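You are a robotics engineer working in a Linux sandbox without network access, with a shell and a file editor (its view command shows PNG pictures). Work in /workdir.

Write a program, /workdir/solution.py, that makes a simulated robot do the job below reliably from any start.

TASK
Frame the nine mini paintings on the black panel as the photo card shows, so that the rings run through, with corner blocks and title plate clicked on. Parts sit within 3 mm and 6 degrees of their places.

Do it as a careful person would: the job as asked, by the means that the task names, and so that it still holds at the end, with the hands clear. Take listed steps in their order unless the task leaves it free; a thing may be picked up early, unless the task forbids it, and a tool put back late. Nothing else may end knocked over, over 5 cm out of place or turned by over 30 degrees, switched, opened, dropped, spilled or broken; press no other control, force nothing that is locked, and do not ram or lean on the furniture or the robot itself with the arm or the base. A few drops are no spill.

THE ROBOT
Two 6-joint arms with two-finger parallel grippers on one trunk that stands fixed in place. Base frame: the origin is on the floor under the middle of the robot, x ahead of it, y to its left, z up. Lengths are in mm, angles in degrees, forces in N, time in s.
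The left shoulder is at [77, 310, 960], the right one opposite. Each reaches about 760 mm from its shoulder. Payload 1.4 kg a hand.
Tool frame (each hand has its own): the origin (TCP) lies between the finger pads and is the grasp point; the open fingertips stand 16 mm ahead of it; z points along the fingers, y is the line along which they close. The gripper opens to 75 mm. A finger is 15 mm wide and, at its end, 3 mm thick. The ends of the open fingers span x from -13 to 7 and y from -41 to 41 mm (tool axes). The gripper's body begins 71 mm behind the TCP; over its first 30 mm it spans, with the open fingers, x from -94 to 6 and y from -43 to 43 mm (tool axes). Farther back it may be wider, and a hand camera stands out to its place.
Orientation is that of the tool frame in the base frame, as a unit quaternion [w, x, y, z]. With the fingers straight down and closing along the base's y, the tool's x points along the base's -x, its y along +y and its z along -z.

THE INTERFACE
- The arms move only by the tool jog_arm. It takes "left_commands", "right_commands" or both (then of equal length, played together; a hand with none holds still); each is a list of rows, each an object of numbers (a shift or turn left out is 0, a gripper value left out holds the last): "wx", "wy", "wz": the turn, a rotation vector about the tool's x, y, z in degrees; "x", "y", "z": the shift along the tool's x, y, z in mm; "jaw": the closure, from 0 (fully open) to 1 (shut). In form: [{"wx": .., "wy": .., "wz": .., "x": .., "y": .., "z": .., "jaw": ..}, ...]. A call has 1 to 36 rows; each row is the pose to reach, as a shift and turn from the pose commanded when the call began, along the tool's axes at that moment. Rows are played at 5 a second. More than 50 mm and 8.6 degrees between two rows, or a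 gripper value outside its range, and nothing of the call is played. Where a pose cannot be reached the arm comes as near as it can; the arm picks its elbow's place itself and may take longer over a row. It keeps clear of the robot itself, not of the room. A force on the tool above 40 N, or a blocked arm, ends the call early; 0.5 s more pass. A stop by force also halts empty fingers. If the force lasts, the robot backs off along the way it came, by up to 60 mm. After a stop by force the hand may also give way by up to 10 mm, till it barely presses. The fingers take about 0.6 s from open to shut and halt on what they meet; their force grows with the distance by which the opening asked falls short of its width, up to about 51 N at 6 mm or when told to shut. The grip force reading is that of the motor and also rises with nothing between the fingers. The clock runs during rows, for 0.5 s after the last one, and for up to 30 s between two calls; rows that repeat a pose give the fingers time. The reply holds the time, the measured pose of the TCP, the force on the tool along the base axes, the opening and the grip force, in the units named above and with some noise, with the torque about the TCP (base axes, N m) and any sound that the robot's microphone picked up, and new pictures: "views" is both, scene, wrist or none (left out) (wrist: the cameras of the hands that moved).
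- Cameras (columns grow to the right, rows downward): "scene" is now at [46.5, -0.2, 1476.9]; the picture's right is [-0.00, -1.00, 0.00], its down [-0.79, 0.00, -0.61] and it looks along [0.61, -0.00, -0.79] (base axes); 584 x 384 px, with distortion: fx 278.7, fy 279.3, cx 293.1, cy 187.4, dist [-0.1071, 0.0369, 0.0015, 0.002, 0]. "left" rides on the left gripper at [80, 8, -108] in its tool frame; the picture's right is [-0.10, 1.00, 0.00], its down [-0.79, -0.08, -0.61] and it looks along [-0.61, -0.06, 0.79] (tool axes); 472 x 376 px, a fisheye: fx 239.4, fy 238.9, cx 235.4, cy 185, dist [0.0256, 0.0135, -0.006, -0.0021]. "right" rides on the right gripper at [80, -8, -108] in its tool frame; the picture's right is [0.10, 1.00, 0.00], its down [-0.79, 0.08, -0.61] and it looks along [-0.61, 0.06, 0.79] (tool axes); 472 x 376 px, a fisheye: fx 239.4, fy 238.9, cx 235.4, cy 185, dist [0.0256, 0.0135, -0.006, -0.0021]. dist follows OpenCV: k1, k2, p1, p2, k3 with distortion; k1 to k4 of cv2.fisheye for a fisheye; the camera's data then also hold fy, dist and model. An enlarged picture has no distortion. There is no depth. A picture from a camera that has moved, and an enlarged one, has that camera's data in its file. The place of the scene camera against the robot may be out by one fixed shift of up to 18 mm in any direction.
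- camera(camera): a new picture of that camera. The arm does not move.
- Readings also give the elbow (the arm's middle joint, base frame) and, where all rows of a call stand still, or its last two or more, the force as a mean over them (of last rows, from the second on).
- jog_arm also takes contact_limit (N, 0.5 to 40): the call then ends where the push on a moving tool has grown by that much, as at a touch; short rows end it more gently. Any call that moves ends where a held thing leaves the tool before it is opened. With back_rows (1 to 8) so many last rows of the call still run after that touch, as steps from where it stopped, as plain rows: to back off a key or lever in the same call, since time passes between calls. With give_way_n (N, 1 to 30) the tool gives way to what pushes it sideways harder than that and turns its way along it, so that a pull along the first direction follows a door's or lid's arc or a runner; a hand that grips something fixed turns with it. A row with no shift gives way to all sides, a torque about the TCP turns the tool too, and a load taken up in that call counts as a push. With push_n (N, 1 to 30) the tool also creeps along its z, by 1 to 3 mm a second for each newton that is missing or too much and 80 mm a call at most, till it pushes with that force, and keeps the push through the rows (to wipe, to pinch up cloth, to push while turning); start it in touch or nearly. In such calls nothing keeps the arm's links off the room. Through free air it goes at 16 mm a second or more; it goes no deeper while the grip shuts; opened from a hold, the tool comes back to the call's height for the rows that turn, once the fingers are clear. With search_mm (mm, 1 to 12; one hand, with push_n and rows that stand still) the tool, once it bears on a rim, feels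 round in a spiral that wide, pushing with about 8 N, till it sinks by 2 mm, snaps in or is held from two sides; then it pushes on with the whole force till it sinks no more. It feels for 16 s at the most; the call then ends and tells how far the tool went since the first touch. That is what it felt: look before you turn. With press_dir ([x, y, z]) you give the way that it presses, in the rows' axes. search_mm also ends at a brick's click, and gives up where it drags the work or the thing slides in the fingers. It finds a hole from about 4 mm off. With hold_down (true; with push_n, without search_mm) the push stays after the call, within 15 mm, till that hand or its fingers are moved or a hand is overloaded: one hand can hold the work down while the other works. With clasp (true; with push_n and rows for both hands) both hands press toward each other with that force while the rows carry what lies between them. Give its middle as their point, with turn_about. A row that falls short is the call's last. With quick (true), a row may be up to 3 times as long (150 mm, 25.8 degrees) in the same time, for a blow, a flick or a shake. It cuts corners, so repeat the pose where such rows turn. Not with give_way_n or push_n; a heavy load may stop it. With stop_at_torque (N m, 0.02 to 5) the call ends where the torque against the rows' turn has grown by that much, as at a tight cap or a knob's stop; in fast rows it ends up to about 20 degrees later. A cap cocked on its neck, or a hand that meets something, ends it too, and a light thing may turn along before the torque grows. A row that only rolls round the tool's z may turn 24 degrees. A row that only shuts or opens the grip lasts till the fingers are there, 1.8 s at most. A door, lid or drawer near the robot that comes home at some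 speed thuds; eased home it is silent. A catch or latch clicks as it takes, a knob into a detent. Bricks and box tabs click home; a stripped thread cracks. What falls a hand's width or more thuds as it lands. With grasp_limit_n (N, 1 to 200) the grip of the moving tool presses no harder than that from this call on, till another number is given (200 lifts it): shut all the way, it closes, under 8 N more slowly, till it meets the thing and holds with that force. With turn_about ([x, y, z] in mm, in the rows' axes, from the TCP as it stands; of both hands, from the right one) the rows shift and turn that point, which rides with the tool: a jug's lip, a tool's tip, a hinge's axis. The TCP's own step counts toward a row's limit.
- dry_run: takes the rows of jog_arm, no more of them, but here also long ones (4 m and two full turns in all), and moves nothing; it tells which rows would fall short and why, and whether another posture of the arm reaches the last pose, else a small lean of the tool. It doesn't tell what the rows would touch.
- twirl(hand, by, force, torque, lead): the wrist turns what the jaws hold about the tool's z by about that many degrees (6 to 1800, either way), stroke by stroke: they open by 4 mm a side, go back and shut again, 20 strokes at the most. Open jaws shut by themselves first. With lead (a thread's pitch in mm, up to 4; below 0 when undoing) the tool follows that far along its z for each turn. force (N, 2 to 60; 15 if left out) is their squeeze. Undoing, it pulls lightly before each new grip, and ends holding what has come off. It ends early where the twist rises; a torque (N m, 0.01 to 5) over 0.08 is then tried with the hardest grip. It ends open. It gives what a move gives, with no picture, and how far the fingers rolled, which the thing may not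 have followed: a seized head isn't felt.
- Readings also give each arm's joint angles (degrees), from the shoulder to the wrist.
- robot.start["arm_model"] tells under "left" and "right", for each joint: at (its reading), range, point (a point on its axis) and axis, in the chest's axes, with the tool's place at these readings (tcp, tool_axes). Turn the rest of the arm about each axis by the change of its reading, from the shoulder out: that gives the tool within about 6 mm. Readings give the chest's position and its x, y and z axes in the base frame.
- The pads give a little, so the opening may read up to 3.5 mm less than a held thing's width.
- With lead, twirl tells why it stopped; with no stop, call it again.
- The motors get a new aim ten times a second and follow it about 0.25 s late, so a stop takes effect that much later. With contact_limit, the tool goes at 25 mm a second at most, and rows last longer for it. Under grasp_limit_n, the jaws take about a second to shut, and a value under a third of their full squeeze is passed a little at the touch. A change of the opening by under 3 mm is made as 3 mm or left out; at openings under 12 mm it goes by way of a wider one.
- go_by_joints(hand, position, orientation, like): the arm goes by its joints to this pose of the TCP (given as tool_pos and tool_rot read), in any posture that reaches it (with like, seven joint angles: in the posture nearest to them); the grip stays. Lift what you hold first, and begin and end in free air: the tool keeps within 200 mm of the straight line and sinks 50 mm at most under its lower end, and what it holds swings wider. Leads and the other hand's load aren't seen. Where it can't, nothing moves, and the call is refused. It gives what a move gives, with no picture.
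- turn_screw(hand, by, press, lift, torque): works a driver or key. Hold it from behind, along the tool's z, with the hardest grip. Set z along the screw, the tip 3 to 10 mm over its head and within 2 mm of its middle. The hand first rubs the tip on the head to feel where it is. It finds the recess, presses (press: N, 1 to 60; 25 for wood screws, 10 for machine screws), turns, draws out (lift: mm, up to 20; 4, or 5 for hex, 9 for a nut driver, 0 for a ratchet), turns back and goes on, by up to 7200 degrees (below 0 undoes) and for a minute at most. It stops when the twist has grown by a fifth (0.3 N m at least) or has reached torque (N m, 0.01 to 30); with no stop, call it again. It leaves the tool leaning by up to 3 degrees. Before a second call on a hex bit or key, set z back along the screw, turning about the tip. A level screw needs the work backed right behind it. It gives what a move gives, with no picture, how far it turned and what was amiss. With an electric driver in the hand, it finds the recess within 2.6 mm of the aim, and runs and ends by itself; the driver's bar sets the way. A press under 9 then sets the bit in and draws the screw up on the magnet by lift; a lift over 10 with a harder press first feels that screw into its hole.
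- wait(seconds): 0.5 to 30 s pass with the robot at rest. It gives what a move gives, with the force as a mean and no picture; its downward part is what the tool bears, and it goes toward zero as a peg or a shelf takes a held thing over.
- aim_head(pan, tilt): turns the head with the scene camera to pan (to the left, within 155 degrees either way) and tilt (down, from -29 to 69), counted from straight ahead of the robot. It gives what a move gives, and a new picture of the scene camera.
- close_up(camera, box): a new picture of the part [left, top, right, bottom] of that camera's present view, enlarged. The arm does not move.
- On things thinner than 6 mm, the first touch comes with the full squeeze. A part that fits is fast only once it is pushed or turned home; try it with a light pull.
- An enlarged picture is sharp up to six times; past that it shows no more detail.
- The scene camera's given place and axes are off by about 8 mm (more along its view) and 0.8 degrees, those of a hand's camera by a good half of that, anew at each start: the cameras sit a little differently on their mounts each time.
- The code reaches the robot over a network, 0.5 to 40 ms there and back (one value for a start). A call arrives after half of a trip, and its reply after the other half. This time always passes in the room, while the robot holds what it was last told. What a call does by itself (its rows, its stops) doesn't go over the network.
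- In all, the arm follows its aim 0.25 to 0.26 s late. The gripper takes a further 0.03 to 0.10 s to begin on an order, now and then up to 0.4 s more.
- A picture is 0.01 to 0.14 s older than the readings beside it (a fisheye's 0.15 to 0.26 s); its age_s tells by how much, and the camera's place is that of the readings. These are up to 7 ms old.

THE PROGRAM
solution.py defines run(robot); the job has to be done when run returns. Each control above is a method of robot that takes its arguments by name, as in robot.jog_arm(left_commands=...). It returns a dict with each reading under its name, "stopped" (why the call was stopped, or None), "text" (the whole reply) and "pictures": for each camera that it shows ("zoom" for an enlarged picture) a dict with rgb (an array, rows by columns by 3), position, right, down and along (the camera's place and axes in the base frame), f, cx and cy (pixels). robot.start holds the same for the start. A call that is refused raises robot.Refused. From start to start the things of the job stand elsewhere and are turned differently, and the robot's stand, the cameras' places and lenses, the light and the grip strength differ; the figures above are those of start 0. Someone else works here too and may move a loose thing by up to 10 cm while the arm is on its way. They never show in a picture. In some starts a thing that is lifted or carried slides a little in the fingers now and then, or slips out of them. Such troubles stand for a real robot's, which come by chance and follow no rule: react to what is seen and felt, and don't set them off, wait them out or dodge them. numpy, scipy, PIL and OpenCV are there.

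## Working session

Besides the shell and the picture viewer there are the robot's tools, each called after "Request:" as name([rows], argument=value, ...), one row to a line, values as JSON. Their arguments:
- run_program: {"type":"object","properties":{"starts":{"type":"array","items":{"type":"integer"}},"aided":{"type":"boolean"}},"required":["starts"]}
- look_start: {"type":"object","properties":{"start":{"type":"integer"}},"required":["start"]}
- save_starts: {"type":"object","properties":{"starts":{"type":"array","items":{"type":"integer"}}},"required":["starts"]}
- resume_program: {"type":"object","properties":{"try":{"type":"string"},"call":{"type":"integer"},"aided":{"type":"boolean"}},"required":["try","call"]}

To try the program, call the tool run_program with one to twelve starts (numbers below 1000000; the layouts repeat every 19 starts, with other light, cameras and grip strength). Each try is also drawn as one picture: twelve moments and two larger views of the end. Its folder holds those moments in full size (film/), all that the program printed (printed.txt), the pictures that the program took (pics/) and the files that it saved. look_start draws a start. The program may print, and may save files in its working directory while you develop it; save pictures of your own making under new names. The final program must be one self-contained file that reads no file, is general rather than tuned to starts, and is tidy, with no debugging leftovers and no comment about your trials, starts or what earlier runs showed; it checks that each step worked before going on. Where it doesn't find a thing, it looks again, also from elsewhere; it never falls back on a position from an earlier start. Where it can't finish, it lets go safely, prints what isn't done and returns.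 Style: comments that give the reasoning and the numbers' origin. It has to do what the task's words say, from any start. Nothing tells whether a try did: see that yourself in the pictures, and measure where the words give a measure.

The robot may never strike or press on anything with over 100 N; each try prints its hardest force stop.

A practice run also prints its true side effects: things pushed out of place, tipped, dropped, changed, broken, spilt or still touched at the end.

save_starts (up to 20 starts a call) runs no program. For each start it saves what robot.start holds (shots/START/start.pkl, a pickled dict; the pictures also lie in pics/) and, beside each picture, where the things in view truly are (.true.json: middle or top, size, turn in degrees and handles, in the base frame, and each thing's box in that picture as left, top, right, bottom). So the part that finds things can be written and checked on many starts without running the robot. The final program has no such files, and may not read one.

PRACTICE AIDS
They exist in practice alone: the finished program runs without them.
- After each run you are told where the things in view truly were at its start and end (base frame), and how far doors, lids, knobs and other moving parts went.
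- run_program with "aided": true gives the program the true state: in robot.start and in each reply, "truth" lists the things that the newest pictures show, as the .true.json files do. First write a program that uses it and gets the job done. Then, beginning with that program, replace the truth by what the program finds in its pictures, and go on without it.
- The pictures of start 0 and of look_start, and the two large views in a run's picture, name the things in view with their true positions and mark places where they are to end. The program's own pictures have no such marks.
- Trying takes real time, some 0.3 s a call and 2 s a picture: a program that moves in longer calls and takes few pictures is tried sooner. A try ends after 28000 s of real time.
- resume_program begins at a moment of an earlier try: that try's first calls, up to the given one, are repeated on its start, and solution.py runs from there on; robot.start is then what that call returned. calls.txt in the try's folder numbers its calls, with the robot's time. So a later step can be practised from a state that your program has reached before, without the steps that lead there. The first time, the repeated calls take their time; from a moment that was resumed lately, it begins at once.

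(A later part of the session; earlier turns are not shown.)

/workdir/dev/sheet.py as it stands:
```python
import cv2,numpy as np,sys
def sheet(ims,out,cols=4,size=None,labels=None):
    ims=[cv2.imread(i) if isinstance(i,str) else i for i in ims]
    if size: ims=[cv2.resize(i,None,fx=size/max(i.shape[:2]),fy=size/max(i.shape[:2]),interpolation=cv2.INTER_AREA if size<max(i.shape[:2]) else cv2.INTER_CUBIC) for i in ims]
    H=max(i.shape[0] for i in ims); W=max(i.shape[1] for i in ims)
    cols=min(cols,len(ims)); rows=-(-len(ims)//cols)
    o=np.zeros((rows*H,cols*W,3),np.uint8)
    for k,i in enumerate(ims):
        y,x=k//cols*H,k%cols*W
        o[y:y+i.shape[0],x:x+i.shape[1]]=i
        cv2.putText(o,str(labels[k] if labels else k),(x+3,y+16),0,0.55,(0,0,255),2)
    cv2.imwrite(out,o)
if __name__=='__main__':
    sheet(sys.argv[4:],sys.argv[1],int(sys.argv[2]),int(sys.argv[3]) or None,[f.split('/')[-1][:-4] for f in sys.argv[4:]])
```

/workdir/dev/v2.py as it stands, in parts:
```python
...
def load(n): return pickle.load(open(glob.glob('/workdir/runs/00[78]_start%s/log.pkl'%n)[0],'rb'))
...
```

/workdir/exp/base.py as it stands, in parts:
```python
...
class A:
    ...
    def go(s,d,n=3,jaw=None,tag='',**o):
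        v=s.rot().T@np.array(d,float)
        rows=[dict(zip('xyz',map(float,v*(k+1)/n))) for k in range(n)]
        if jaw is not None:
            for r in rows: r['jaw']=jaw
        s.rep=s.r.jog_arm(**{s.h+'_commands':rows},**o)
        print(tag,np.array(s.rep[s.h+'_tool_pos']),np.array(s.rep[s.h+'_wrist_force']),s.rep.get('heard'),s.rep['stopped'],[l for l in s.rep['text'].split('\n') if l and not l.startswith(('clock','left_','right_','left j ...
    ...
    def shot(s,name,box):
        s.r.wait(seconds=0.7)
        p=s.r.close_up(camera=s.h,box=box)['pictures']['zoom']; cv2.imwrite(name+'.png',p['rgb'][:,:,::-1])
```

```bash
cd /workdir && cat dev/ts.sh dev/tr.sh; ls exp; ls runs | tail -20; grep -n "STEP\|TROUBLE\|SLIDE" runs/034_start93/trace.txt | head -60
```

```text
#!/bin/sh
/workdir/dev/tr.sh "$@" | grep -v "^ *[0-9]* [0-9]* \(loc\|load\|lower\|shut\|seat\|home\|mount\) " | grep -v "SITS.*True\|: touch\|heard: snap\|PRESS.*True" | awk '{k=$3 $4 $5 $6 $7; if (k!=p || $3!="!") print; p=k}'
#!/bin/sh
# short trace: tr.sh RUN [lo hi]
awk -v lo=${2:-0} -v hi=${3:-99999} '$1>=lo && $1<=hi' /workdir/runs/$1/trace.txt | sed -e 's/; the commanded pose[^]]*//' -e 's/the force on the tool changed by as much as was asked/touch/' -e 's/out of reach, approached as far as the arm can/REACH/' -e 's/ real [0-9]*$//' -e 's/  */ /g' | cut -c1-${W:-170}
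base.py
tour.py
032_start66
032_start70
032_start71
032_start83
032_start95
033_start48
033_start52
033_start70
034_start77
034_start78
034_start79
034_start82
034_start84
034_start86
034_start87
034_start88
034_start91
034_start92
034_start93
034_start94
10:  30    44 STEP rail [429.  -23.7 748.7] left cost 1.5 lean 5 seat 2 [  -0. -111.    0.] real 85
30:  55    76 STEP title plate [ 340.7 -195.1  748.7] left cost 4.7 lean 25 seat 0 [   0. -145.    0.] real 130
90: 115   135 TROUBLE the title plate does not go onto its seat
97: 130   150 STEP title plate [434.6 396.3 748.7] left cost 2.0 lean 5 seat 0 [   0. -145.    0.] real 245
119: 161   188 STEP rail [532.3 -84.4 748.7] right cost 6.6 lean 25 seat 3 [111.  -0.   0.] real 291
137: 186   221 STEP corner block [ 407.2 -343.3  739.7] right cost 1.7 lean 15 seat 3 [ 111. -111.    0.] real 335
179: 238   268 TROUBLE the corner block is not on its seat
183: 245   273 STEP corner block [472.5  32.9 764.5] left cost 4.0 lean -80 seat None [435.  452.3 761.9] real 417
192: 265   303 STEP corner block [ 630.1 -271.7  748.7] right cost 4.0 lean 25 seat 3 [ 111. -111.    0.] real 454
239: 321   363 STEP rail [ 530.2 -134.6  748.7] right cost 7.0 lean 0 seat None [470.  -55.  748.7] real 549
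248: 338   384 STEP rail [470.  -55.  748.7] left cost 2.9 lean 15 seat 1 [-111.    0.    0.] real 576
266: 363   415 STEP corner block [ 577.  -291.5  752.9] right cost 11.9 lean -80 seat None [ 443.7 -140.   761.9] real 621
275: 384   451 STEP corner block [ 443.7 -140.   761.9] left cost 7.9 lean -35 seat None [435.  505.  748.7] real 663
284: 405   485 STEP corner block [435.  505.  748.7] left cost 0.1 lean 0 seat 2 [-111. -111.    0.] real 704
320: 449   532 SLIDE left [592.9 144.7 751.3] to [444.2 144.7 751.3]
327: 478   564 STEP painting 9 [519.4 449.6 748.7] left cost 1.2 lean 0 seat 8 [ 64.  -64.    7.5] real 848
346: 503   597 STEP painting 7 [457.2 336.6 748.7] left cost 1.2 lean 0 seat 6 [-64.  -64.    7.5] real 895
364: 527   628 STEP painting 1 [340.1 440.8 746.3] left cost 1.3 lean -5 seat 0 [-64.   64.    7.5] real 936
385: 560   662 STEP painting 3 [352.1 592.2 744.9] left cost 1.7 lean 10 seat 2 [64.  64.   7.5] real 983
406: 587   694 STEP painting 4 [453.2 620.3 739.7] left cost 1.7 lean 10 seat 3 [-64.    0.    7.5] real 1030
426: 615   725 STEP painting 5 [607.2 325.  748.7] left cost 3.4 lean -15 seat 4 [0.  0.  7.5] real 1072
445: 640   751 STEP painting 2 [696.6 549.9 739.7] left cost 15.0 lean 50 seat None [435.  365.  748.7] real 1112
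453: 657   776 STEP painting 2 [435.  365.  748.7] left cost 1.2 lean 0 seat 1 [ 0.  64.   7.5] real 1141
471: 681   802 STEP painting 6 [591.8 627.3 739.7] left cost 9.8 lean 45 seat None [435.  365.  748.7] real 1176
482: 703   830 STEP painting 6 [435.  365.  748.7] left cost 1.2 lean 0 seat 5 [64.   0.   7.5] real 1209
500: 727   857 STEP rail [ 528.3 -184.4  748.7] right cost 7.8 lean 0 seat None [470.  -55.  748.7] real 1250
508: 745   884 STEP rail [470.  -55.  748.7] left cost 3.6 lean 20 seat 0 [  0. 111.   0.] real 1280
526: 770   917 STEP corner block [436.5 450.8 761.9] left cost 7.9 lean -45 seat None [435.  365.  748.7] real 1323
534: 787   944 STEP corner block [435.  365.  748.7] left cost 0.1 lean 0 seat 1 [-111.  111.    0.] real 1356
567: 829   986 STEP corner block [671.6 -27.  752.8] right cost 8.2 lean 0 seat None (array([-19.3,  -5.2,  -0. ]), 10.0) real 1431
575: 850  1012 STEP corner block [650.1 -31.3 752.8] right cost 23.4 lean 130 seat None [ 435.  -177.3  761.9] real 1462
583: 865  1030 TROUBLE the hand does not get to its place
586: 872  1035 STEP corner block [657.9 -32.2 752.9] right cost 8.6 lean 0 seat None (array([-7.1, -7.1, -0. ]), 10.0) real 1493
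593: 889  1061 STEP corner block [654.6 -33.7 752.9] right cost 25.0 lean 130 seat None [ 435.  -177.3  761.9] real 1523
604: 911  1094 STEP corner block [ 435.  -177.3  761.9] left cost 11.7 lean -40 seat None [435.  365.  748.7] real 1567
614: 931  1131 STEP corner block [435.  365.  748.7] left cost 4.0 lean 25 seat 0 [111. 111.   0.] real 1612
679:1008  1202 SLIDE left [448.5 145.6 751.3] to [577.9 144.8 751.3]
686:1036  1240 STEP painting 8 [760.2 343.1 739.7] left cost 8.7 lean 0 seat None (array([-67.6, -18.1,  -0. ]), 10.0) real 1895
692:1052  1261 STEP painting 8 [770.5 341.8 739.7] left cost 8.3 lean 0 seat None (array([-86.9, -23.3,  -0. ]), 10.0) real 1921
698:1068  1284 STEP painting 8 [770.4 341.9 739.7] left cost 9.9 lean 0 seat None (array([-77.3, -20.7,  -0. ]), 10.0) real 1945
704:1084  1306 STEP painting 8 [770.9 341.9 739.7] left cost 10.0 lean 0 seat None (array([-77.3, -20.7,  -0. ]), 10.0) real 1968
710:1100  1328 STEP painting 8 [770.8 342.  739.7] left cost 10.0 lean 0 seat None (array([-77.3, -20.7,  -0. ]), 10.0) real 1994
719:1121  1354 STEP painting 8 [770.6 341.7 739.7] left cost 9.9 lean 0 seat None (array([-77.3, -20.7,  -0. ]), 10.0) real 2023
725:1137  1376 STEP painting 8 [771.  341.7 739.7] left cost 10.0 lean 0 seat None (array([-77.3, -20.7,  -0. ]), 10.0) real 2050
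731:1153  1398 STEP painting 8 [770.1 341.4 739.7] left cost 8.2 lean 0 seat None (array([-86.9, -23.3,  -0. ]), 10.0) real 2074
737:1169  1420 STEP painting 8 [769.3 341.3 739.7] left cost 9.7 lean 0 seat None (array([-77.3, -20.7,  -0. ]), 10.0) real 2100
743:1185  1443 STEP painting 8 [769.7 341.2 739.7] left cost 9.8 lean 0 seat None (array([-77.3, -20.7,  -0. ]), 10.0) real 2126
749:1201  1465 STEP painting 8 [769.5 341.1 739.7] left cost 9.7 lean 0 seat None (array([-77.3, -20.7,  -0. ]), 10.0) real 2150
755:1217  1487 STEP painting 8 [769.3 341.2 739.7] left cost 9.6 lean 0 seat None (array([-77.3, -20.7,  -0. ]), 10.0) real 2172
761:1233  1509 STEP painting 8 [769.9 341.1 739.7] left cost 8.2 lean 0 seat None (array([-86.9, -23.3,  -0. ]), 10.0) real 2198
767:1249  1531 STEP painting 8 [769.4 341.2 739.7] left cost 9.6 lean 0 seat None (array([-77.3, -20.7,  -0. ]), 10.0) real 2222
773:1265  1553 STEP painting 8 [769.2 341.2 739.7] left cost 9.1 lean 0 seat None (array([-77.3, -20.7,  -0. ]), 10.0) real 2247
779:1281  1575 STEP painting 8 [769.1 341.  739.7] left cost 9.1 lean 0 seat None (array([-77.3, -20.7,  -0. ]), 10.0) real 2272
785:1297  1597 STEP painting 8 [769.1 341.1 739.7] left cost 9.6 lean 0 seat None (array([-77.3, -20.7,  -0. ]), 10.0) real 2296
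791:1313  1618 STEP painting 8 [768.9 340.9 739.7] left cost 9.1 lean 0 seat None (array([-77.3, -20.7,  -0. ]), 10.0) real 2323
798:1332  1642 STEP painting 8 [768.4 340.8 739.7] left cost 9.0 lean 0 seat None (array([-77.3, -20.7,  -0. ]), 10.0) real 2350
804:1348  1663 STEP painting 8 [768.4 340.8 739.7] left cost 9.0 lean 0 seat None (array([-77.3, -20.7,  -0. ]), 10.0) real 2377
810:1364  1685 STEP painting 8 [768.4 340.8 739.7] left cost 9.0 lean 0 seat None (array([-77.3, -20.7,  -0. ]), 10.0) real 2402
816:1380  1707 STEP painting 8 [768.8 340.8 739.7] left cost 9.0 lean 0 seat None (array([-77.3, -20.7,  -0. ]), 10.0) real 2428
822:1396  1728 STEP painting 8 [768.6 340.7 739.7] left cost 9.0 lean 0 seat None (array([-77.3, -20.7,  -0. ]), 10.0) real 2451
```

```bash
cd /workdir && cat src/10_geometry.py | sed -n 1,260p
```

```text
import contextlib
import functools
import itertools
import math

import cv2
import numpy as np
from scipy.optimize import linear_sum_assignment, linprog
from scipy.spatial.transform import Rotation

# ----------------------------------------------------------------------------
# Rigid motions. Poses are 4 x 4 matrices, lengths mm, angles degrees.
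# ----------------------------------------------------------------------------

X_AXIS, Y_AXIS, Z_AXIS = np.eye(3)


def pose(rotation=None, position=(0, 0, 0)):
    result = np.eye(4)
    if rotation is not None:
        result[:3, :3] = rotation
    result[:3, 3] = position
    return result


def inverse(frame):
    back = frame[:3, :3].T
    return pose(back, -back @ frame[:3, 3])


def rotation(vector):
    return cv2.Rodrigues(np.radians(np.asarray(vector, float)))[0]


def rotation_vector(matrix):
    return np.degrees(Rotation.from_matrix(matrix[:3, :3]).as_rotvec())


def shift(x=0.0, y=0.0, z=0.0):
    return pose(None, (x, y, z))


def turn(x=0.0, y=0.0, z=0.0):
    return pose(rotation((x, y, z)))


def turn_about(vector, pivot):
    matrix = rotation(vector)
    return pose(matrix, pivot - matrix @ pivot)


def transform(frame, points):
    """Points in a frame's axes as points outside it; a stack of frames gives a stack of results."""
    if frame.ndim > 2:
        return points @ np.swapaxes(frame[..., :3, :3], -1, -2) + frame[..., None, :3, 3]
    return np.asarray(points, float) @ frame[:3, :3].T + frame[:3, 3]


def length(vector):
    return float(np.linalg.norm(vector))


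def unit(vectors):
    return vectors / np.maximum(np.linalg.norm(vectors, axis=-1, keepdims=True), 1e-9)


def angle_between(a, b):
    return math.degrees(math.acos(np.clip(unit(a) @ unit(b), -1, 1)))


def turn_onto(a, b):
    """Rotation vector of the shortest turn from direction a to direction b."""
    return unit(np.cross(a, b)) * angle_between(a, b)


def apart(a, b):
    """Distance and angle between two poses."""
    cosine = (np.trace(a[:3, :3].T @ b[:3, :3]) - 1) / 2
    return length(a[:3, 3] - b[:3, 3]), math.degrees(math.acos(np.clip(cosine, -1, 1)))


def blend(a, b, share):
    vector = rotation_vector(a[:3, :3].T @ b[:3, :3])
    return pose(a[:3, :3] @ rotation(share * vector), a[:3, 3] + share * (b[:3, 3] - a[:3, 3]))


def heading(direction):
    return math.degrees(math.atan2(direction[1], direction[0]))


# ----------------------------------------------------------------------------
# Shapes: unions of convex solids. One model serves to find a thing's edges in
# a picture, to tell what hides what, and to keep the hands clear of things.
# ----------------------------------------------------------------------------

def rectangle(x, y, z, centre=(0, 0)):
    return np.array([[centre[0] + sx * x / 2, centre[1] + sy * y / 2, z]
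                     for sx, sy in ((-1, -1), (1, -1), (1, 1), (-1, 1))])


def circle(diameter, z, centre=(0, 0), corners=12):
    angles = np.arange(corners) * 2 * np.pi / corners
    # The polygon is drawn to the circle's area, so that it is not seen smaller.
    radius = diameter / 2 / math.sqrt(np.sinc(2 / corners))
    return np.column_stack([centre[0] + radius * np.cos(angles),
                            centre[1] + radius * np.sin(angles), np.full(corners, z)])


class Solid:
    """A convex solid through a stack of like polygons, grown by `rounding`.

    `weight` and `creases` tell how much its outline and its inner edges count in
    a fit; `seams` names the polygons where it only joins another solid.
    """

    def __init__(self, rings, rounding=0.0, creases=0.5, weight=1.0, seams=()):
        self.rings, self.seams, self.corners = rings, seams, np.vstack(rings)
        self.rounding, self.creases, self.weight = rounding, creases, weight
        n, top = len(rings[0]), len(rings) - 1
        faces = [list(range(n)), list(range(top * n, top * n + n))]
        faces += [[k * n + i, k * n + (i + 1) % n, (k + 1) * n + (i + 1) % n, (k + 1) * n + i]
                  for k in range(top) for i in range(n)]
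        self.middle = self.corners.mean(axis=0)
        self.radius = np.linalg.norm(self.corners - self.middle, axis=1).max() + rounding
        planes, sides = [], {}
        for index, face in enumerate(faces):
            points = self.corners[face]
            normal = unit(np.cross(points, np.roll(points, -1, axis=0)).sum(axis=0))
            if normal @ (points[0] - self.middle) < 0:
                normal = -normal
            planes.append([*normal, (points @ normal).max() + rounding])
            for a, b in zip(face, face[1:] + face[:1]):
                sides.setdefault((min(a, b), max(a, b)), []).append(index)
        self.planes = np.array(planes)
        self.edges = np.array([[*ends, *both] for ends, both in sides.items()
                               if ends[0] // n != ends[1] // n or ends[0] // n not in seams])
        self.centres = np.array([self.corners[face].mean(axis=0) for face in faces])

    def breadths(self):
        """How far the two faces at each edge reach from it."""
        starts, ends = self.corners[self.edges[:, 0]], self.corners[self.edges[:, 1]]
        offsets = self.centres[self.edges[:, 2:]] - starts[:, None]
        return 2 * np.linalg.norm(np.cross(offsets, unit(ends - starts)[:, None]), axis=2)

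    def distance(self, points):
        """Lower bound of the distance to the solid; below zero inside it."""
        return (points @ self.planes[:, :3].T - self.planes[:, 3]).max(axis=1)

    def crossed(self, eye, points, margin):
        """Which lines of sight from the eye to the points run through the solid."""
        ahead = (points - eye) @ self.planes[:, :3].T
        room = self.planes[:, 3] + margin - self.planes[:, :3] @ eye
        share = room / np.where(np.abs(ahead) < 1e-9, 1e-9, ahead)
        enter = np.where(ahead <= -1e-9, share, 0).max(axis=1)
        leave = np.where(ahead > -1e-9, share, 1).min(axis=1)
        return enter < leave

    def moved(self, frame, weight):
        return Solid([transform(frame, ring) for ring in self.rings], self.rounding, self.creases, weight, self.seams)

    def hull(self):
        """Corners of the solid with its rounding."""
        return self.corners + self.rounding * np.sign(self.corners - self.middle)


def block(x, y, bottom, top, centre=(0, 0), rounding=0.0, **style):
    x, y = x - 2 * rounding, y - 2 * rounding
    return Solid([rectangle(x, y, bottom + rounding, centre), rectangle(x, y, top - rounding, centre)],
                 rounding, **style)


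class Shape:
    """Solids that belong together.

    `lengthwise` is the weight of the edges along x: lowered, a long thing's ends still
    count. The edges of a `yellow` thing count only where yellow ends; those of a `plain`
    one show no better than creases where its own colour is behind them.
    """

    def __init__(self, *solids, lengthwise=1.0, yellow=False, plain=False):
        self.solids, self.yellow, self.plain = solids, yellow, plain
        self.corners = np.vstack([s.hull() for s in solids])
        self.middles = np.array([s.middle for s in solids])
        self.radii = np.array([s.radius for s in solids])
        self.ends = np.vstack([s.corners[s.edges[:, :2]] for s in solids])
        self.sides = np.vstack([s.planes[s.edges[:, 2:]] for s in solids])
        self.breadths = np.vstack([s.breadths() for s in solids])
        self.owners = np.repeat(np.arange(len(solids)), [len(s.edges) for s in solids])
        self.style = np.array([[s.rounding, s.creases, s.weight] for s in solids])[self.owners]
        self.style[np.abs(unit(self.ends[:, 1] - self.ends[:, 0])[:, 0]) > 0.9, 2] *= lengthwise

    def distance(self, points, beyond=30.0):
        """Distance of each point to the shape, cut off at `beyond`."""
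        result = np.full(len(points), beyond)
        low, high = points.min(axis=0), points.max(axis=0)
        gaps = np.linalg.norm(self.middles - np.clip(self.middles, low, high), axis=1) - self.radii
        for index in np.flatnonzero(gaps < beyond):
            result = np.minimum(result, self.solids[index].distance(points))
        return result

    def hides(self, eye, points, margin, owners=None):
        """Which points the shape hides from the eye. No solid hides the points that it owns."""
        result = np.zeros(len(points), bool)
        rays, offsets = unit(points - eye), self.middles - eye
        miss = (offsets ** 2).sum(axis=1) - np.maximum(rays @ offsets.T, 0) ** 2
        near = miss < (self.radii + 2 * abs(margin)) ** 2
        if owners is not None:
            near[np.arange(len(points)), owners] = False
        for index in np.flatnonzero(near.any(axis=0)):
            some = np.flatnonzero(near[:, index])
            result[some] |= self.solids[index].crossed(eye, points[some], margin)
        return result

    def skin(self, spacing):
        """Points along all edges."""
        points = []
        for solid in self.solids:
            for a, b in solid.hull()[solid.edges[:, :2]]:
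                points.append(np.linspace(a, b, math.ceil(length(b - a) / spacing) + 1))
        return np.unique(np.vstack(points).round(3), axis=0)

    def edges_seen(self, eye, spacing):
        """Points on the edges that face the eye, `spacing` radians apart.

        Gives the points, the edges' directions, their weights, whether they
        belong to a solid's outline, and the direction out of that solid.
        """
        middles = self.ends.mean(axis=1)
        sight = unit(eye - middles)
        facing = np.einsum('ijk,ik->ij', self.sides[:, :, :3], sight)
        outline = (facing > 0).sum(axis=1) == 1
        # A crease is only told from the outline while both of its faces are some way from
        # edge-on or look a few pixels wide, and only shows where they meet at a good angle.
        ranges = np.linalg.norm(eye - middles, axis=1)
        wide = (facing > 0.12) | (facing * self.breadths > 0.5 * spacing * ranges[:, None])
        bend = (self.sides[:, 0, :3] * self.sides[:, 1, :3]).sum(axis=1)
        crease = wide.all(axis=1) & (bend < 0.9) & (self.style[:, 1] > 0)
        keep = np.flatnonzero((outline | crease) & (self.style[:, 2] > 0))
        spans = self.ends[keep, 1] - self.ends[keep, 0]
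        seen = np.linalg.norm(np.cross(spans, sight[keep]), axis=1) / ranges[keep]
        counts = np.clip(np.round(seen / spacing), seen > spacing / 5, 80).astype(int)
        which = np.repeat(np.arange(len(keep)), counts)
        shares = (np.arange(len(which)) - np.repeat(np.cumsum(counts) - counts, counts) + 0.5) / counts[which]
        edge = keep[which]
        points = self.ends[edge, 0] + shares[:, None] * spans[which]
        along = unit(spans[which])
        between = unit(self.sides[edge, :, :3].sum(axis=1))
        across = unit(np.cross(along, eye - points))
        across *= np.sign((across * between).sum(axis=1, keepdims=True) + 1e-9)
        rim = outline[edge]
        points += self.style[edge, :1] * np.where(rim[:, None], across, between)
        if self.plain:
            rim = rim & ~self.hides(eye, points + 0.3 * across + 100 * unit(points - eye), 0.0, self.owners[edge])
        weights = self.style[edge, 2] * np.where(rim, 1, self.style[edge, 1])
        free = np.ones(len(points), bool)
        if len(self.solids) > 1:
            free = ~self.hides(eye, points + 0.3 * across + 0.6 * unit(eye - points), 0.0, self.owners[edge])
        return points[free], along[free], weights[free], rim[free], across[free]
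```

```bash
cd /workdir && dev/tr.sh 034_start93 1030 1075; cd dev; python3 - <<'P'
import pickle,numpy as np
np.set_printoptions(suppress=True,linewidth=250,precision=1)
L=pickle.load(open('../runs/034_start93/log.pkl','rb'))['log']
for i in range(1036,1068):
    e=L[i]; r=e['reply']
    if 'left_tool_pos' in r:
        a=e['args']; rows=a.get('left_commands',[])
        print(i+1,e['name'],len(rows),{k:v for k,v in a.items() if k!='left_commands'},r['left_tool_pos'],r['left_tool_rot'],r['left_wrist_force'],r['left_joint angles'],r['stopped'])
P
cat ../exp/base.py; cat x_deaf.py; cat ../runs/034_start93/calls.txt | sed -n 1034,1042p
```

```text
1036 1240 survey 18 new [] panel [576.7 140.5 751.3] -90.6 edge [308.6 143.3 739.7]
1036 1240 home pa8:0.83/1.1/0.8 pa1:0.75/1.0/0.8 pa4:0.83/0.4/0.7 pa5:0.70/1.0/0.5 pa0:0.71/0.9/0.7 pa6:0.72/0.9/0.4 pa2:0.79/0.4/0.6 pa3:0.61/0.1/0.2 ra3:0.95/0.2/0.2 ra
1036 1240 STEP painting 8 [760.2 343.1 739.7] left cost 8.7 lean 0 seat None (array([-67.6, -18.1, -0. ]), 10.0)
1039 1248 loc pain s0.82 n124/1 arm [ 0.1 -0.6 0.7 0.1 -0.2 -0. ] thing [-0.1 2.1 -0.1 -0.1 0.1 -0. ]
1042 1250 loc pain s0.80 n132/1 arm [ 0.1 -0.1 0. -0.3 0.2 -0. ] thing [-0.6 0.4 0. 0.3 -0.2 0.3]
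1043 1251 lower short 0.1 F [ 1.9 -0.3 -0.1]
1052 1261 survey 18 new ['painting 8'] panel [576.7 140.5 751.3] -90.6 edge [308.6 143.3 739.7]
1052 1261 home pa8:0.84/1.1/0.8 pa1:0.75/1.4/0.6 pa4:0.83/0.4/0.7 pa5:0.70/1.0/0.4 pa0:0.71/0.9/0.7 pa6:0.72/0.9/0.3 pa2:0.79/0.4/0.7 pa3:0.61/0.2/0.2 ra3:0.95/0.2/0.2 ra
1052 1261 STEP painting 8 [770.5 341.8 739.7] left cost 8.3 lean 0 seat None (array([-86.9, -23.3, -0. ]), 10.0)
1055 1270 loc pain s0.74 n123/1 arm [ 0.4 -0.6 1.1 -0.2 0.3 -0. ] thing [-1.3 1.9 -0.1 0.1 -0.2 -1.2]
1058 1272 loc pain s0.79 n131/1 arm [-0. -0.1 0.2 -0.2 -0. -0. ] thing [ 0.1 0.6 -0. 0.1 -0. -0. ]
1059 1273 lower short -0.9 F [-3.4 -0.5 2.1]
1068 1284 survey 18 new ['painting 8'] panel [576.7 140.6 751.3] -90.6 edge [308.6 143.3 739.7]
1068 1284 home pa8:0.83/1.2/0.7 pa1:0.74/1.5/0.7 pa4:0.83/0.4/0.7 pa5:0.70/1.0/0.4 pa0:0.71/0.9/0.7 pa6:0.72/0.9/0.3 pa2:0.80/0.4/0.7 pa3:0.60/0.1/0.2 ra3:0.95/0.2/0.2 ra
1068 1284 STEP painting 8 [770.4 341.9 739.7] left cost 9.9 lean 0 seat None (array([-77.3, -20.7, -0. ]), 10.0)
1071 1292 loc pain s0.71 n123/1 arm [ 0.1 -0.7 0.2 0.1 -0.1 -0. ] thing [-0.2 2.4 -0. -0.1 0. 1. ]
1074 1294 loc pain s0.73 n132/1 arm [ 0. -0.2 0.3 -0. -0.1 -0. ] thing [ 0. 0.6 -0.1 0. 0. 0.1]
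1075 1296 lower short 0.7 F [-4.1 -0.2 1. ]
1037 jog_arm 21 {} [729.8, 328.1, 782.9] [-0.266, 0.739, -0.587, 0.194] [-1.4, -0.5, 0.5] [-4.4, 72.9, 0.0, 45.8, 23.5, 96.9, 96.3] None
1038 wait 0 {'seconds': 0.5} [729.8, 328.1, 782.9] [-0.266, 0.739, -0.587, 0.194] [-1.1, 0.2, 1.5] [-4.4, 72.9, 0.0, 45.8, 23.5, 96.9, 96.3] None
1040 jog_arm 2 {} [728.1, 332.8, 767.3] [-0.261, 0.745, -0.583, 0.191] [-3.0, -0.5, 0.0] [-4.9, 74.7, 0.0, 45.4, 22.7, 96.6, 96.8] None
1041 wait 0 {'seconds': 0.5} [728.2, 332.9, 767.4] [-0.261, 0.745, -0.583, 0.191] [-1.0, -0.4, 0.6] [-4.9, 74.7, 0.0, 45.4, 22.7, 96.7, 96.8] None
1043 jog_arm 2 {'contact_limit': 8} [726.8, 332.2, 761.9] [-0.266, 0.746, -0.58, 0.191] [1.9, -0.3, -0.1] [-4.7, 74.2, 0.0, 47.9, 20.2, 97.3, 97.1] None
1044 jog_arm 17 {} [658.8, 313.4, 749.7] [-0.265, 0.745, -0.582, 0.189] [1.9, -0.4, 0.2] [-3.1, 59.1, 0.0, 82.5, 1.2, 98.2, 98.2] None
1045 jog_arm 5 {} [658.5, 313.0, 777.9] [-0.266, 0.745, -0.581, 0.19] [-0.8, 0.5, -0.2] [-3.1, 55.1, 0.0, 83.1, 4.4, 98.2, 98.2] None
1046 jog_arm 19 {} [127.5, 544.1, 959.5] [-0.023, -0.604, 0.797, -0.012] [-0.4, -0.5, 0.1] [-74.3, 8.4, 0.0, 100.8, 73.7, 90.5, 0.1] None
1053 jog_arm 20 {} [737.8, 323.9, 784.3] [-0.296, 0.729, -0.577, 0.22] [-0.7, -0.4, 0.5] [-3.8, 71.4, 0.0, 51.6, 14.2, 97.6, 96.4] None
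1054 wait 0 {'seconds': 0.5} [737.7, 323.9, 784.2] [-0.296, 0.729, -0.577, 0.22] [-0.2, 1.4, -0.5] [-3.8, 71.4, 0.0, 51.6, 14.2, 97.6, 96.4] None
1056 jog_arm 3 {} [736.3, 331.4, 764.8] [-0.299, 0.726, -0.579, 0.221] [-2.5, -0.5, 0.7] [-4.6, 73.4, 0.0, 52.6, 10.8, 97.1, 95.4] None
1057 wait 0 {'seconds': 0.5} [736.3, 331.6, 765.1] [-0.3, 0.725, -0.579, 0.221] [-0.8, -0.3, -0.1] [-4.6, 73.3, 0.0, 52.6, 10.8, 97.1, 95.4] None
1059 jog_arm 2 {'contact_limit': 8} [736.3, 330.8, 759.3] [-0.3, 0.723, -0.582, 0.22] [-3.4, -0.5, 2.1] [-4.5, 74.0, 0.0, 52.7, 10.1, 97.2, 94.9] None
1060 jog_arm 20 {} [649.5, 307.4, 746.7] [-0.3, 0.721, -0.584, 0.219] [1.2, 0.6, -1.4] [-2.5, 57.3, 0.0, 92.0, -12.2, 98.5, 96.1] None
1061 jog_arm 5 {} [649.0, 307.5, 773.5] [-0.299, 0.721, -0.585, 0.219] [-0.4, -0.8, -0.8] [-2.6, 53.2, 0.0, 92.5, -8.6, 98.4, 96.1] None
1062 jog_arm 19 {} [130.0, 545.8, 961.5] [-0.019, -0.601, 0.799, -0.009] [-0.3, -1.2, -0.5] [-73.8, 8.3, 0.0, 100.4, 73.7, 90.5, 0.1] None
import numpy as np, cv2, math
from scipy.spatial.transform import Rotation as R
np.set_printoptions(suppress=True,precision=1,linewidth=200)
class A:
    def __init__(s,robot,h): s.r,s.h,s.rep=robot,h,robot.start
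    def rot(s):
        w,x,y,z=s.rep[s.h+'_tool_rot']; return R.from_quat([x,y,z,w]).as_matrix()
    def go(s,d,n=3,jaw=None,tag='',**o):
        v=s.rot().T@np.array(d,float)
        rows=[dict(zip('xyz',map(float,v*(k+1)/n))) for k in range(n)]
        if jaw is not None:
            for r in rows: r['jaw']=jaw
        s.rep=s.r.jog_arm(**{s.h+'_commands':rows},**o)
        print(tag,np.array(s.rep[s.h+'_tool_pos']),np.array(s.rep[s.h+'_wrist_force']),s.rep.get('heard'),s.rep['stopped'],[l for l in s.rep['text'].split('\n') if l and not l.startswith(('clock','left_','right_','left j','right j','chest','head pan'))])
    def push(s,f,n=8,**o):
        s.go((0,0,0),n,tag='push',push_n=f,press_dir=[float(-v) for v in s.rot()[2]],**o)
    def shot(s,name,box):
        s.r.wait(seconds=0.7)
        p=s.r.close_up(camera=s.h,box=box)['pictures']['zoom']; cv2.imwrite(name+'.png',p['rgb'][:,:,::-1])
Arm.listen=lambda s,reply:None
_asm=Job.advance
def _adv(s):
    if sum(p.clicked for p in s.bench.parts)>=3: raise SystemExit_()
    return _asm(s)
class SystemExit_(Exception): pass
Job.advance=_adv
_run2=run
def run(robot):
    try: _run2(robot)
    except SystemExit_: print('stopped test')
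1034 1240.1 s close_up
1035 1240.2 s close_up
1036 1240.2 s close_up
1037 1246.9 s jog_arm
1038 1248.0 s wait
1039 1248.0 s close_up
1040 1249.0 s jog_arm
1041 1250.1 s wait
1042 1250.1 s close_up
```

```bash
cd /workdir && ls runs/034_start93/ runs/034_start93/ov | grep -v "^0[0-9]" | head -30; for s in 0 1 2 3 4 5 6 7 8 9 10 11 12 13 14 15 16 17 18; do python3 - <<P
import json,glob
f=glob.glob('shots/$s/pics/*scene*.true.json')[0]
d=json.load(open(f))
it=d if isinstance(d,list) else d.get('things',d)
print($s,[(t['name'][:10],[round(v) for v in (t.get('middle') or t.get('top'))]) for t in it if (t.get('middle') or t.get('top'))[0]>670])
P
done
```

```text
runs/034_start93/:
calls.txt
film
film.png
log.pkl
ov
pics
printed.txt
solution.py
trace.txt

runs/034_start93/ov:
1008_survey.jpg
1011_panel.jpg
1014_panel.jpg
1036_survey.jpg
1039_pain.jpg
1042_pain.jpg
1052_survey.jpg
1055_pain.jpg
1058_pain.jpg
1068_survey.jpg
1071_pain.jpg
1074_pain.jpg
1084_survey.jpg
1087_pain.jpg
1090_pain.jpg
1100_survey.jpg
1103_pain.jpg
1106_pain.jpgTraceback (most recent call last):
  File "<stdin>", line 5, in <module>
TypeError: 'NoneType' object is not subscriptable
Traceback (most recent call last):
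  File "<stdin>", line 5, in <module>
TypeError: 'NoneType' object is not subscriptable
Traceback (most recent call last):
  File "<stdin>", line 5, in <module>
TypeError: 'NoneType' object is not subscriptable
Traceback (most recent call last):
  File "<stdin>", line 5, in <module>
TypeError: 'NoneType' object is not subscriptable
Traceback (most recent call last):
  File "<stdin>", line 5, in <module>
TypeError: 'NoneType' object is not subscriptable
Traceback (most recent call last):
  File "<stdin>", line 5, in <module>
TypeError: 'NoneType' object is not subscriptable
Traceback (most recent call last):
  File "<stdin>", line 5, in <module>
TypeError: 'NoneType' object is not subscriptable
Traceback (most recent call last):
  File "<stdin>", line 5, in <module>
TypeError: 'NoneType' object is not subscriptable
Traceback (most recent call last):
  File "<stdin>", line 5, in <module>
TypeError: 'NoneType' object is not subscriptable
Traceback (most recent call last):
  File "<stdin>", line 5, in <module>
TypeError: 'NoneType' object is not subscriptable
Traceback (most recent call last):
  File "<stdin>", line 5, in <module>
TypeError: 'NoneType' object is not subscriptable
Traceback (most recent call last):
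  File "<stdin>", line 5, in <module>
TypeError: 'NoneType' object is not subscriptable
Traceback (most recent call last):
  File "<stdin>", line 5, in <module>
TypeError: 'NoneType' object is not subscriptable
Traceback (most recent call last):
  File "<stdin>", line 5, in <module>
TypeError: 'NoneType' object is not subscriptable
Traceback (most recent call last):
  File "<stdin>", line 5, in <module>
TypeError: 'NoneType' object is not subscriptable
Traceback (most recent call last):
  File "<stdin>", line 5, in <module>
TypeError: 'NoneType' object is not subscriptable
Traceback (most recent call last):
  File "<stdin>", line 5, in <module>
TypeError: 'NoneType' object is not subscriptable
Traceback (most recent call last):
  File "<stdin>", line 5, in <module>
TypeError: 'NoneType' object is not subscriptable
Traceback (most recent call last):
  File "<stdin>", line 5, in <module>
TypeError: 'NoneType' object is not subscriptable
```

```bash
cd /workdir && python3 - <<'P'
import json,glob
for s in range(19):
    f=glob.glob('shots/%d/pics/*scene*.true.json'%s)[0]
    d=json.load(open(f))
    if s==0: print(str(d)[:700])
    it=d if isinstance(d,list) else d.get('things',d)
    out=[]
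    for t in it:
        p=t.get('middle') or t.get('top') or t.get('position')
        if p and p[0]>670: out.append((t['name'][:10],[round(v) for v in p]))
    print(s,out)
P
```

```text
{'time_s': 0.0, 'things': [{'name': 'backing panel', 'centre': [564.0, -52.0, 754.0], 'size': [256.0, 288.0, 28.0], 'yaw': -93.0, 'tilt': 0, 'foot_top_z': [740.0, 768.0], 'box': [265, 167, 354, 246]}, {'name': 'mini painting', 'centre': [498.0, 155.0, 757.0], 'size': [50.0, 50.0, 16.0], 'yaw': 92.0, 'tilt': 0, 'foot_top_z': [749.0, 765.0], 'box': [233, 209, 252, 226]}, {'name': 'mini painting', 'centre': [605.0, 151.0, 757.0], 'size': [50.0, 50.0, 16.0], 'yaw': 171.0, 'tilt': 0, 'foot_top_z': [749.0, 765.0], 'box': [237, 181, 257, 198]}, {'name': 'mini painting', 'centre': [364.0, 80.0, 748.0], 'size': [50.0, 50.0, 16.0], 'yaw': 19.0, 'tilt': 0, 'foot_top_z': [740.0, 756.0], 'box': [253, 249
0 []
1 []
2 []
3 []
4 []
5 []
6 []
7 []
8 []
9 []
10 []
11 []
12 []
13 []
14 []
15 []
16 []
17 []
18 []
```

```bash
cd /workdir/dev && python3 sheet.py ../view/n.jpg 2 600 ../runs/034_start93/ov/1039_pain.jpg ../runs/034_start93/ov/1042_pain.jpg ../runs/034_start93/ov/1055_pain.jpg ../runs/034_start93/ov/1058_pain.jpg
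```

```text
(no output)
```

View /workdir/view/n.jpg

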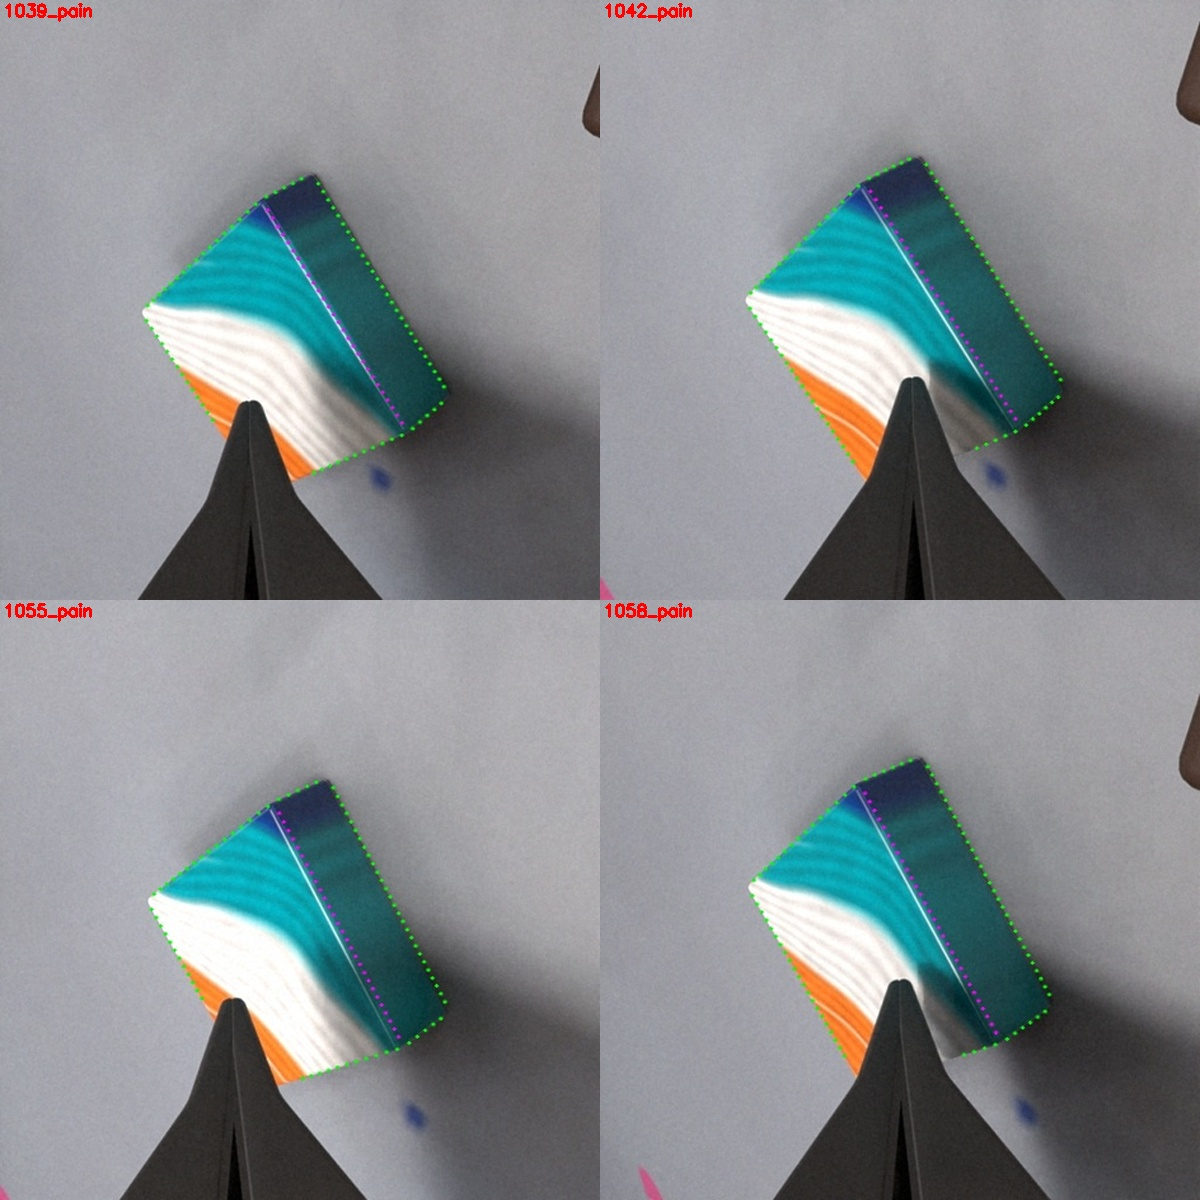

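```bash
cd /workdir && python3 - <<'P'
import json,glob,math
for s in list(range(19))+list(range(1000,1060)):
    f=glob.glob('shots/%d/pics/*scene*.true.json'%s)[0]
    d=json.load(open(f))
    out=[]
    for t in d['things']:
        p=t['centre']
        r=math.hypot(p[0]-77,abs(p[1])-310)
        if r>630 and 'card' not in t['name']: out.append((t['name'][:10],[round(v) for v in p],round(r)))
    if out: print(s,s%19,out)
P
grep -h "STEP.*array" runs/0[23]*/trace.txt | awk '{print $4,$5}' | sort | uniq -c; grep -c "STEP paint.*array" runs/0[23]*/trace.txt | grep -v ":0"
```

```text
0 0 [('corner blo', [671, -551, 757], 641)]
2 2 [('mini paint', [683, 487, 748], 631)]
9 9 [('frame rail', [726, -566, 753], 698)]
12 12 [('mini paint', [763, 280, 748], 687)]
13 13 [('corner blo', [727, -443, 757], 663)]
14 14 [('mini paint', [727, 261, 748], 652)]
17 17 [('mini paint', [689, 546, 748], 656), ('mini paint', [752, 339, 748], 676), ('corner blo', [679, -32, 755], 663)]
1000 12 [('mini paint', [762, 281, 748], 686)]
1001 13 [('corner blo', [727, -444, 757], 664)]
1002 14 [('mini paint', [727, 261, 748], 652)]
1005 17 [('mini paint', [689, 546, 748], 656), ('mini paint', [752, 339, 748], 676), ('corner blo', [679, -33, 755], 663)]
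1007 0 [('corner blo', [671, -551, 757], 641)]
1009 2 [('mini paint', [683, 487, 748], 631)]
1016 9 [('frame rail', [726, -566, 753], 698)]
1019 12 [('mini paint', [762, 281, 748], 686)]
1020 13 [('corner blo', [727, -444, 757], 664)]
1021 14 [('mini paint', [727, 261, 748], 652)]
1024 17 [('mini paint', [689, 546, 748], 656), ('mini paint', [752, 339, 748], 676), ('corner blo', [679, -32, 755], 663)]
1026 0 [('corner blo', [671, -551, 757], 641)]
1028 2 [('mini paint', [683, 487, 748], 631)]
1035 9 [('frame rail', [726, -566, 753], 698)]
1038 12 [('mini paint', [763, 280, 748], 687)]
1039 13 [('corner blo', [727, -444, 757], 664)]
1040 14 [('mini paint', [727, 261, 748], 652)]
1043 17 [('mini paint', [689, 546, 748], 656), ('mini paint', [752, 339, 748], 676), ('corner blo', [679, -33, 755], 663)]
1045 0 [('corner blo', [671, -551, 757], 641)]
1047 2 [('mini paint', [683, 487, 748], 631)]
1054 9 [('frame rail', [726, -566, 753], 698)]
1057 12 [('mini paint', [762, 281, 748], 686)]
1058 13 [('corner blo', [727, -444, 757], 664)]
1059 14 [('mini paint', [727, 261, 748], 652)]
      4 corner block
      1 painting 1
    123 painting 4
    150 painting 8
      2 rail [
      2 title plate
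runs/027_start55/trace.txt:2
runs/032_start71/trace.txt:1
runs/034_start88/trace.txt:123
runs/034_start93/trace.txt:148
```

```bash
cd /workdir && cp solution.py /tmp/solution_034.py && cat exp/base.py > solution.py && cat >> solution.py <<'P'
def run(robot):
    a=A(robot,'left'); box=[130,90,350,300]
    a.shot('s0',box)
    for k in range(4):
        a.go((0,0,-4),3,tag='down%d'%k)
        r=robot.wait(seconds=0.5); print(r['left_tool_pos'],r['left_tool_rot'],r['left_wrist_force'])
        a.shot('s1_%d'%k,box)
    for k in range(5):
        a.go((-9.6,-2.6,0),3,tag='back%d'%k)
        r=robot.wait(seconds=0.5); print(r['left_tool_pos'],r['left_tool_rot'],r['left_wrist_force'])
        a.shot('s2_%d'%k,box)
    a.go((0,0,40),5)
P
```

```text
(no output)
```

Request:
resume_program(try="034_start93", call=1059)

```text
start 93: the program ran to its end; ended at 1307 s after 39 calls; force stops 0; side effects: none; picture: runs/035_start93/film.png
truly, at the start (base frame, mm): backing panel middle [568.0, 140.0, 754.0], turned -90.0 degrees; mini painting middle [331.0, 439.0, 755.0], turned 147.0 degrees; mini painting middle [689.0, 546.0, 748.0], turned -5.0 degrees; mini painting middle [345.0, 592.0, 754.0], turned 83.0 degrees; mini painting middle [446.0, 618.0, 748.0], turned -20.0 degrees; mini painting middle [599.0, 322.0, 757.0], turned -110.0 degrees; mini painting middle [585.0, 624.0, 748.0], turned -9.0 degrees; mini painting middle [449.0, 334.0, 757.0], turned 47.0 degrees; mini painting middle [752.0, 339.0, 748.0], turned -38.0 degrees; mini painting middle [512.0, 447.0, 757.0], turned 93.0 degrees; frame rail middle [419.0, -27.0, 762.0], turned 171.0 degrees; frame rail middle [522.0, -88.0, 762.0], turned -3.0 degrees; frame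 rail middle [520.0, -138.0, 762.0], turned -3.0 degrees; frame rail middle [518.0, -188.0, 762.0], turned -3.0 degrees; corner block middle [396.0, -346.0, 757.0], turned 73.0 degrees; corner block middle [679.0, -33.0, 755.0], turned 174.0 degrees
truly, at the end (base frame, mm): backing panel middle [551.0, 137.0, 754.0], turned -91.0 degrees; mini painting middle [632.0, 200.0, 768.0], turned -91.0 degrees; mini painting middle [631.0, 136.0, 768.0], turned -91.0 degrees; mini painting middle [630.0, 72.0, 768.0], turned -91.0 degrees; mini painting middle [568.0, 201.0, 768.0], turned -91.0 degrees; mini painting middle [567.0, 137.0, 768.0], turned -91.0 degrees; mini painting middle [566.0, 74.0, 768.0], turned -91.0 degrees; mini painting middle [504.0, 203.0, 768.0], turned -91.0 degrees; mini painting middle [762.0, 338.0, 748.0], turned -41.0 degrees; mini painting middle [502.0, 75.0, 768.0], turned -91.0 degrees; frame rail middle [456.0, 139.0, 765.0], turned 89.0 degrees; frame rail middle [565.0, 26.0, 765.0], turned -1.0 degrees; frame rail middle [569.0, 248.0, 765.0], turned -1.0 degrees; frame rail middle [678.0, 136.0, 765.0], turned -91.0 degrees; corner block middle [680.0, 246.0, 770.0], turned 90.0 degrees; corner block middle [676.0, 24.0, 770.0], turned -1.0 degrees
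down0 [740.1 331.8 759.9] [ 2.5 -0.7  0. ] None None []
[739.9, 331.8, 759.4] [-0.308, 0.72, -0.578, 0.228] [2.0, 0.6, 0.4]
down1 [741.5 331.8 758.5] [-1.5 -0.4  2.2] None None []
[741.5, 331.7, 758.5] [-0.31, 0.719, -0.578, 0.23] [-1.7, -0.1, 1.5]
down2 [744.  331.9 757.7] [-0.6  0.1  2.7] None None []
[744.0, 331.9, 757.6] [-0.314, 0.718, -0.575, 0.235] [-0.4, -0.8, 2.1]
down3 [746.5 331.6 756.8] [-2.  -0.3  3.7] None None []
[746.5, 331.6, 756.8] [-0.319, 0.717, -0.572, 0.24] [-1.8, -0.5, 3.7]
back0 [738.7 330.3 757.7] [ 3.  -0.2  2.3] None None []
[738.6, 330.0, 757.3] [-0.321, 0.716, -0.57, 0.244] [1.3, 0.5, 2.2]
back1 [729.4 327.2 757.8] [1.5 0.1 2.2] None None []
[729.1, 327.3, 757.5] [-0.321, 0.716, -0.569, 0.244] [2.1, 0.2, 1.4]
back2 [709.9 323.9 745.6] [0.8 0.1 0.4] None None []
[709.1, 323.9, 744.8] [-0.303, 0.723, -0.579, 0.225] [0.6, 0.2, -0.2]
back3 [698.9 321.8 744.1] [ 1.9  0.1 -0.3] None None []
[698.8, 321.7, 743.9] [-0.301, 0.723, -0.58, 0.224] [1.3, 0.1, -0.5]
back4 [689.4 318.8 744.1] [ 1.4  0.3 -0.8] None None []
[689.3, 318.7, 744.0] [-0.302, 0.723, -0.58, 0.223] [1.5, -0.3, 0.4]
 [688.8 318.5 783.6] [0.3 0.3 0.1] None None []
```

```bash
cd /workdir/dev && python3 sheet.py ../view/n.jpg 4 350 ../runs/035_start93/s0.png ../runs/035_start93/s1_*.png ../runs/035_start93/s2_[012].png
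```

```text
(no output)
```

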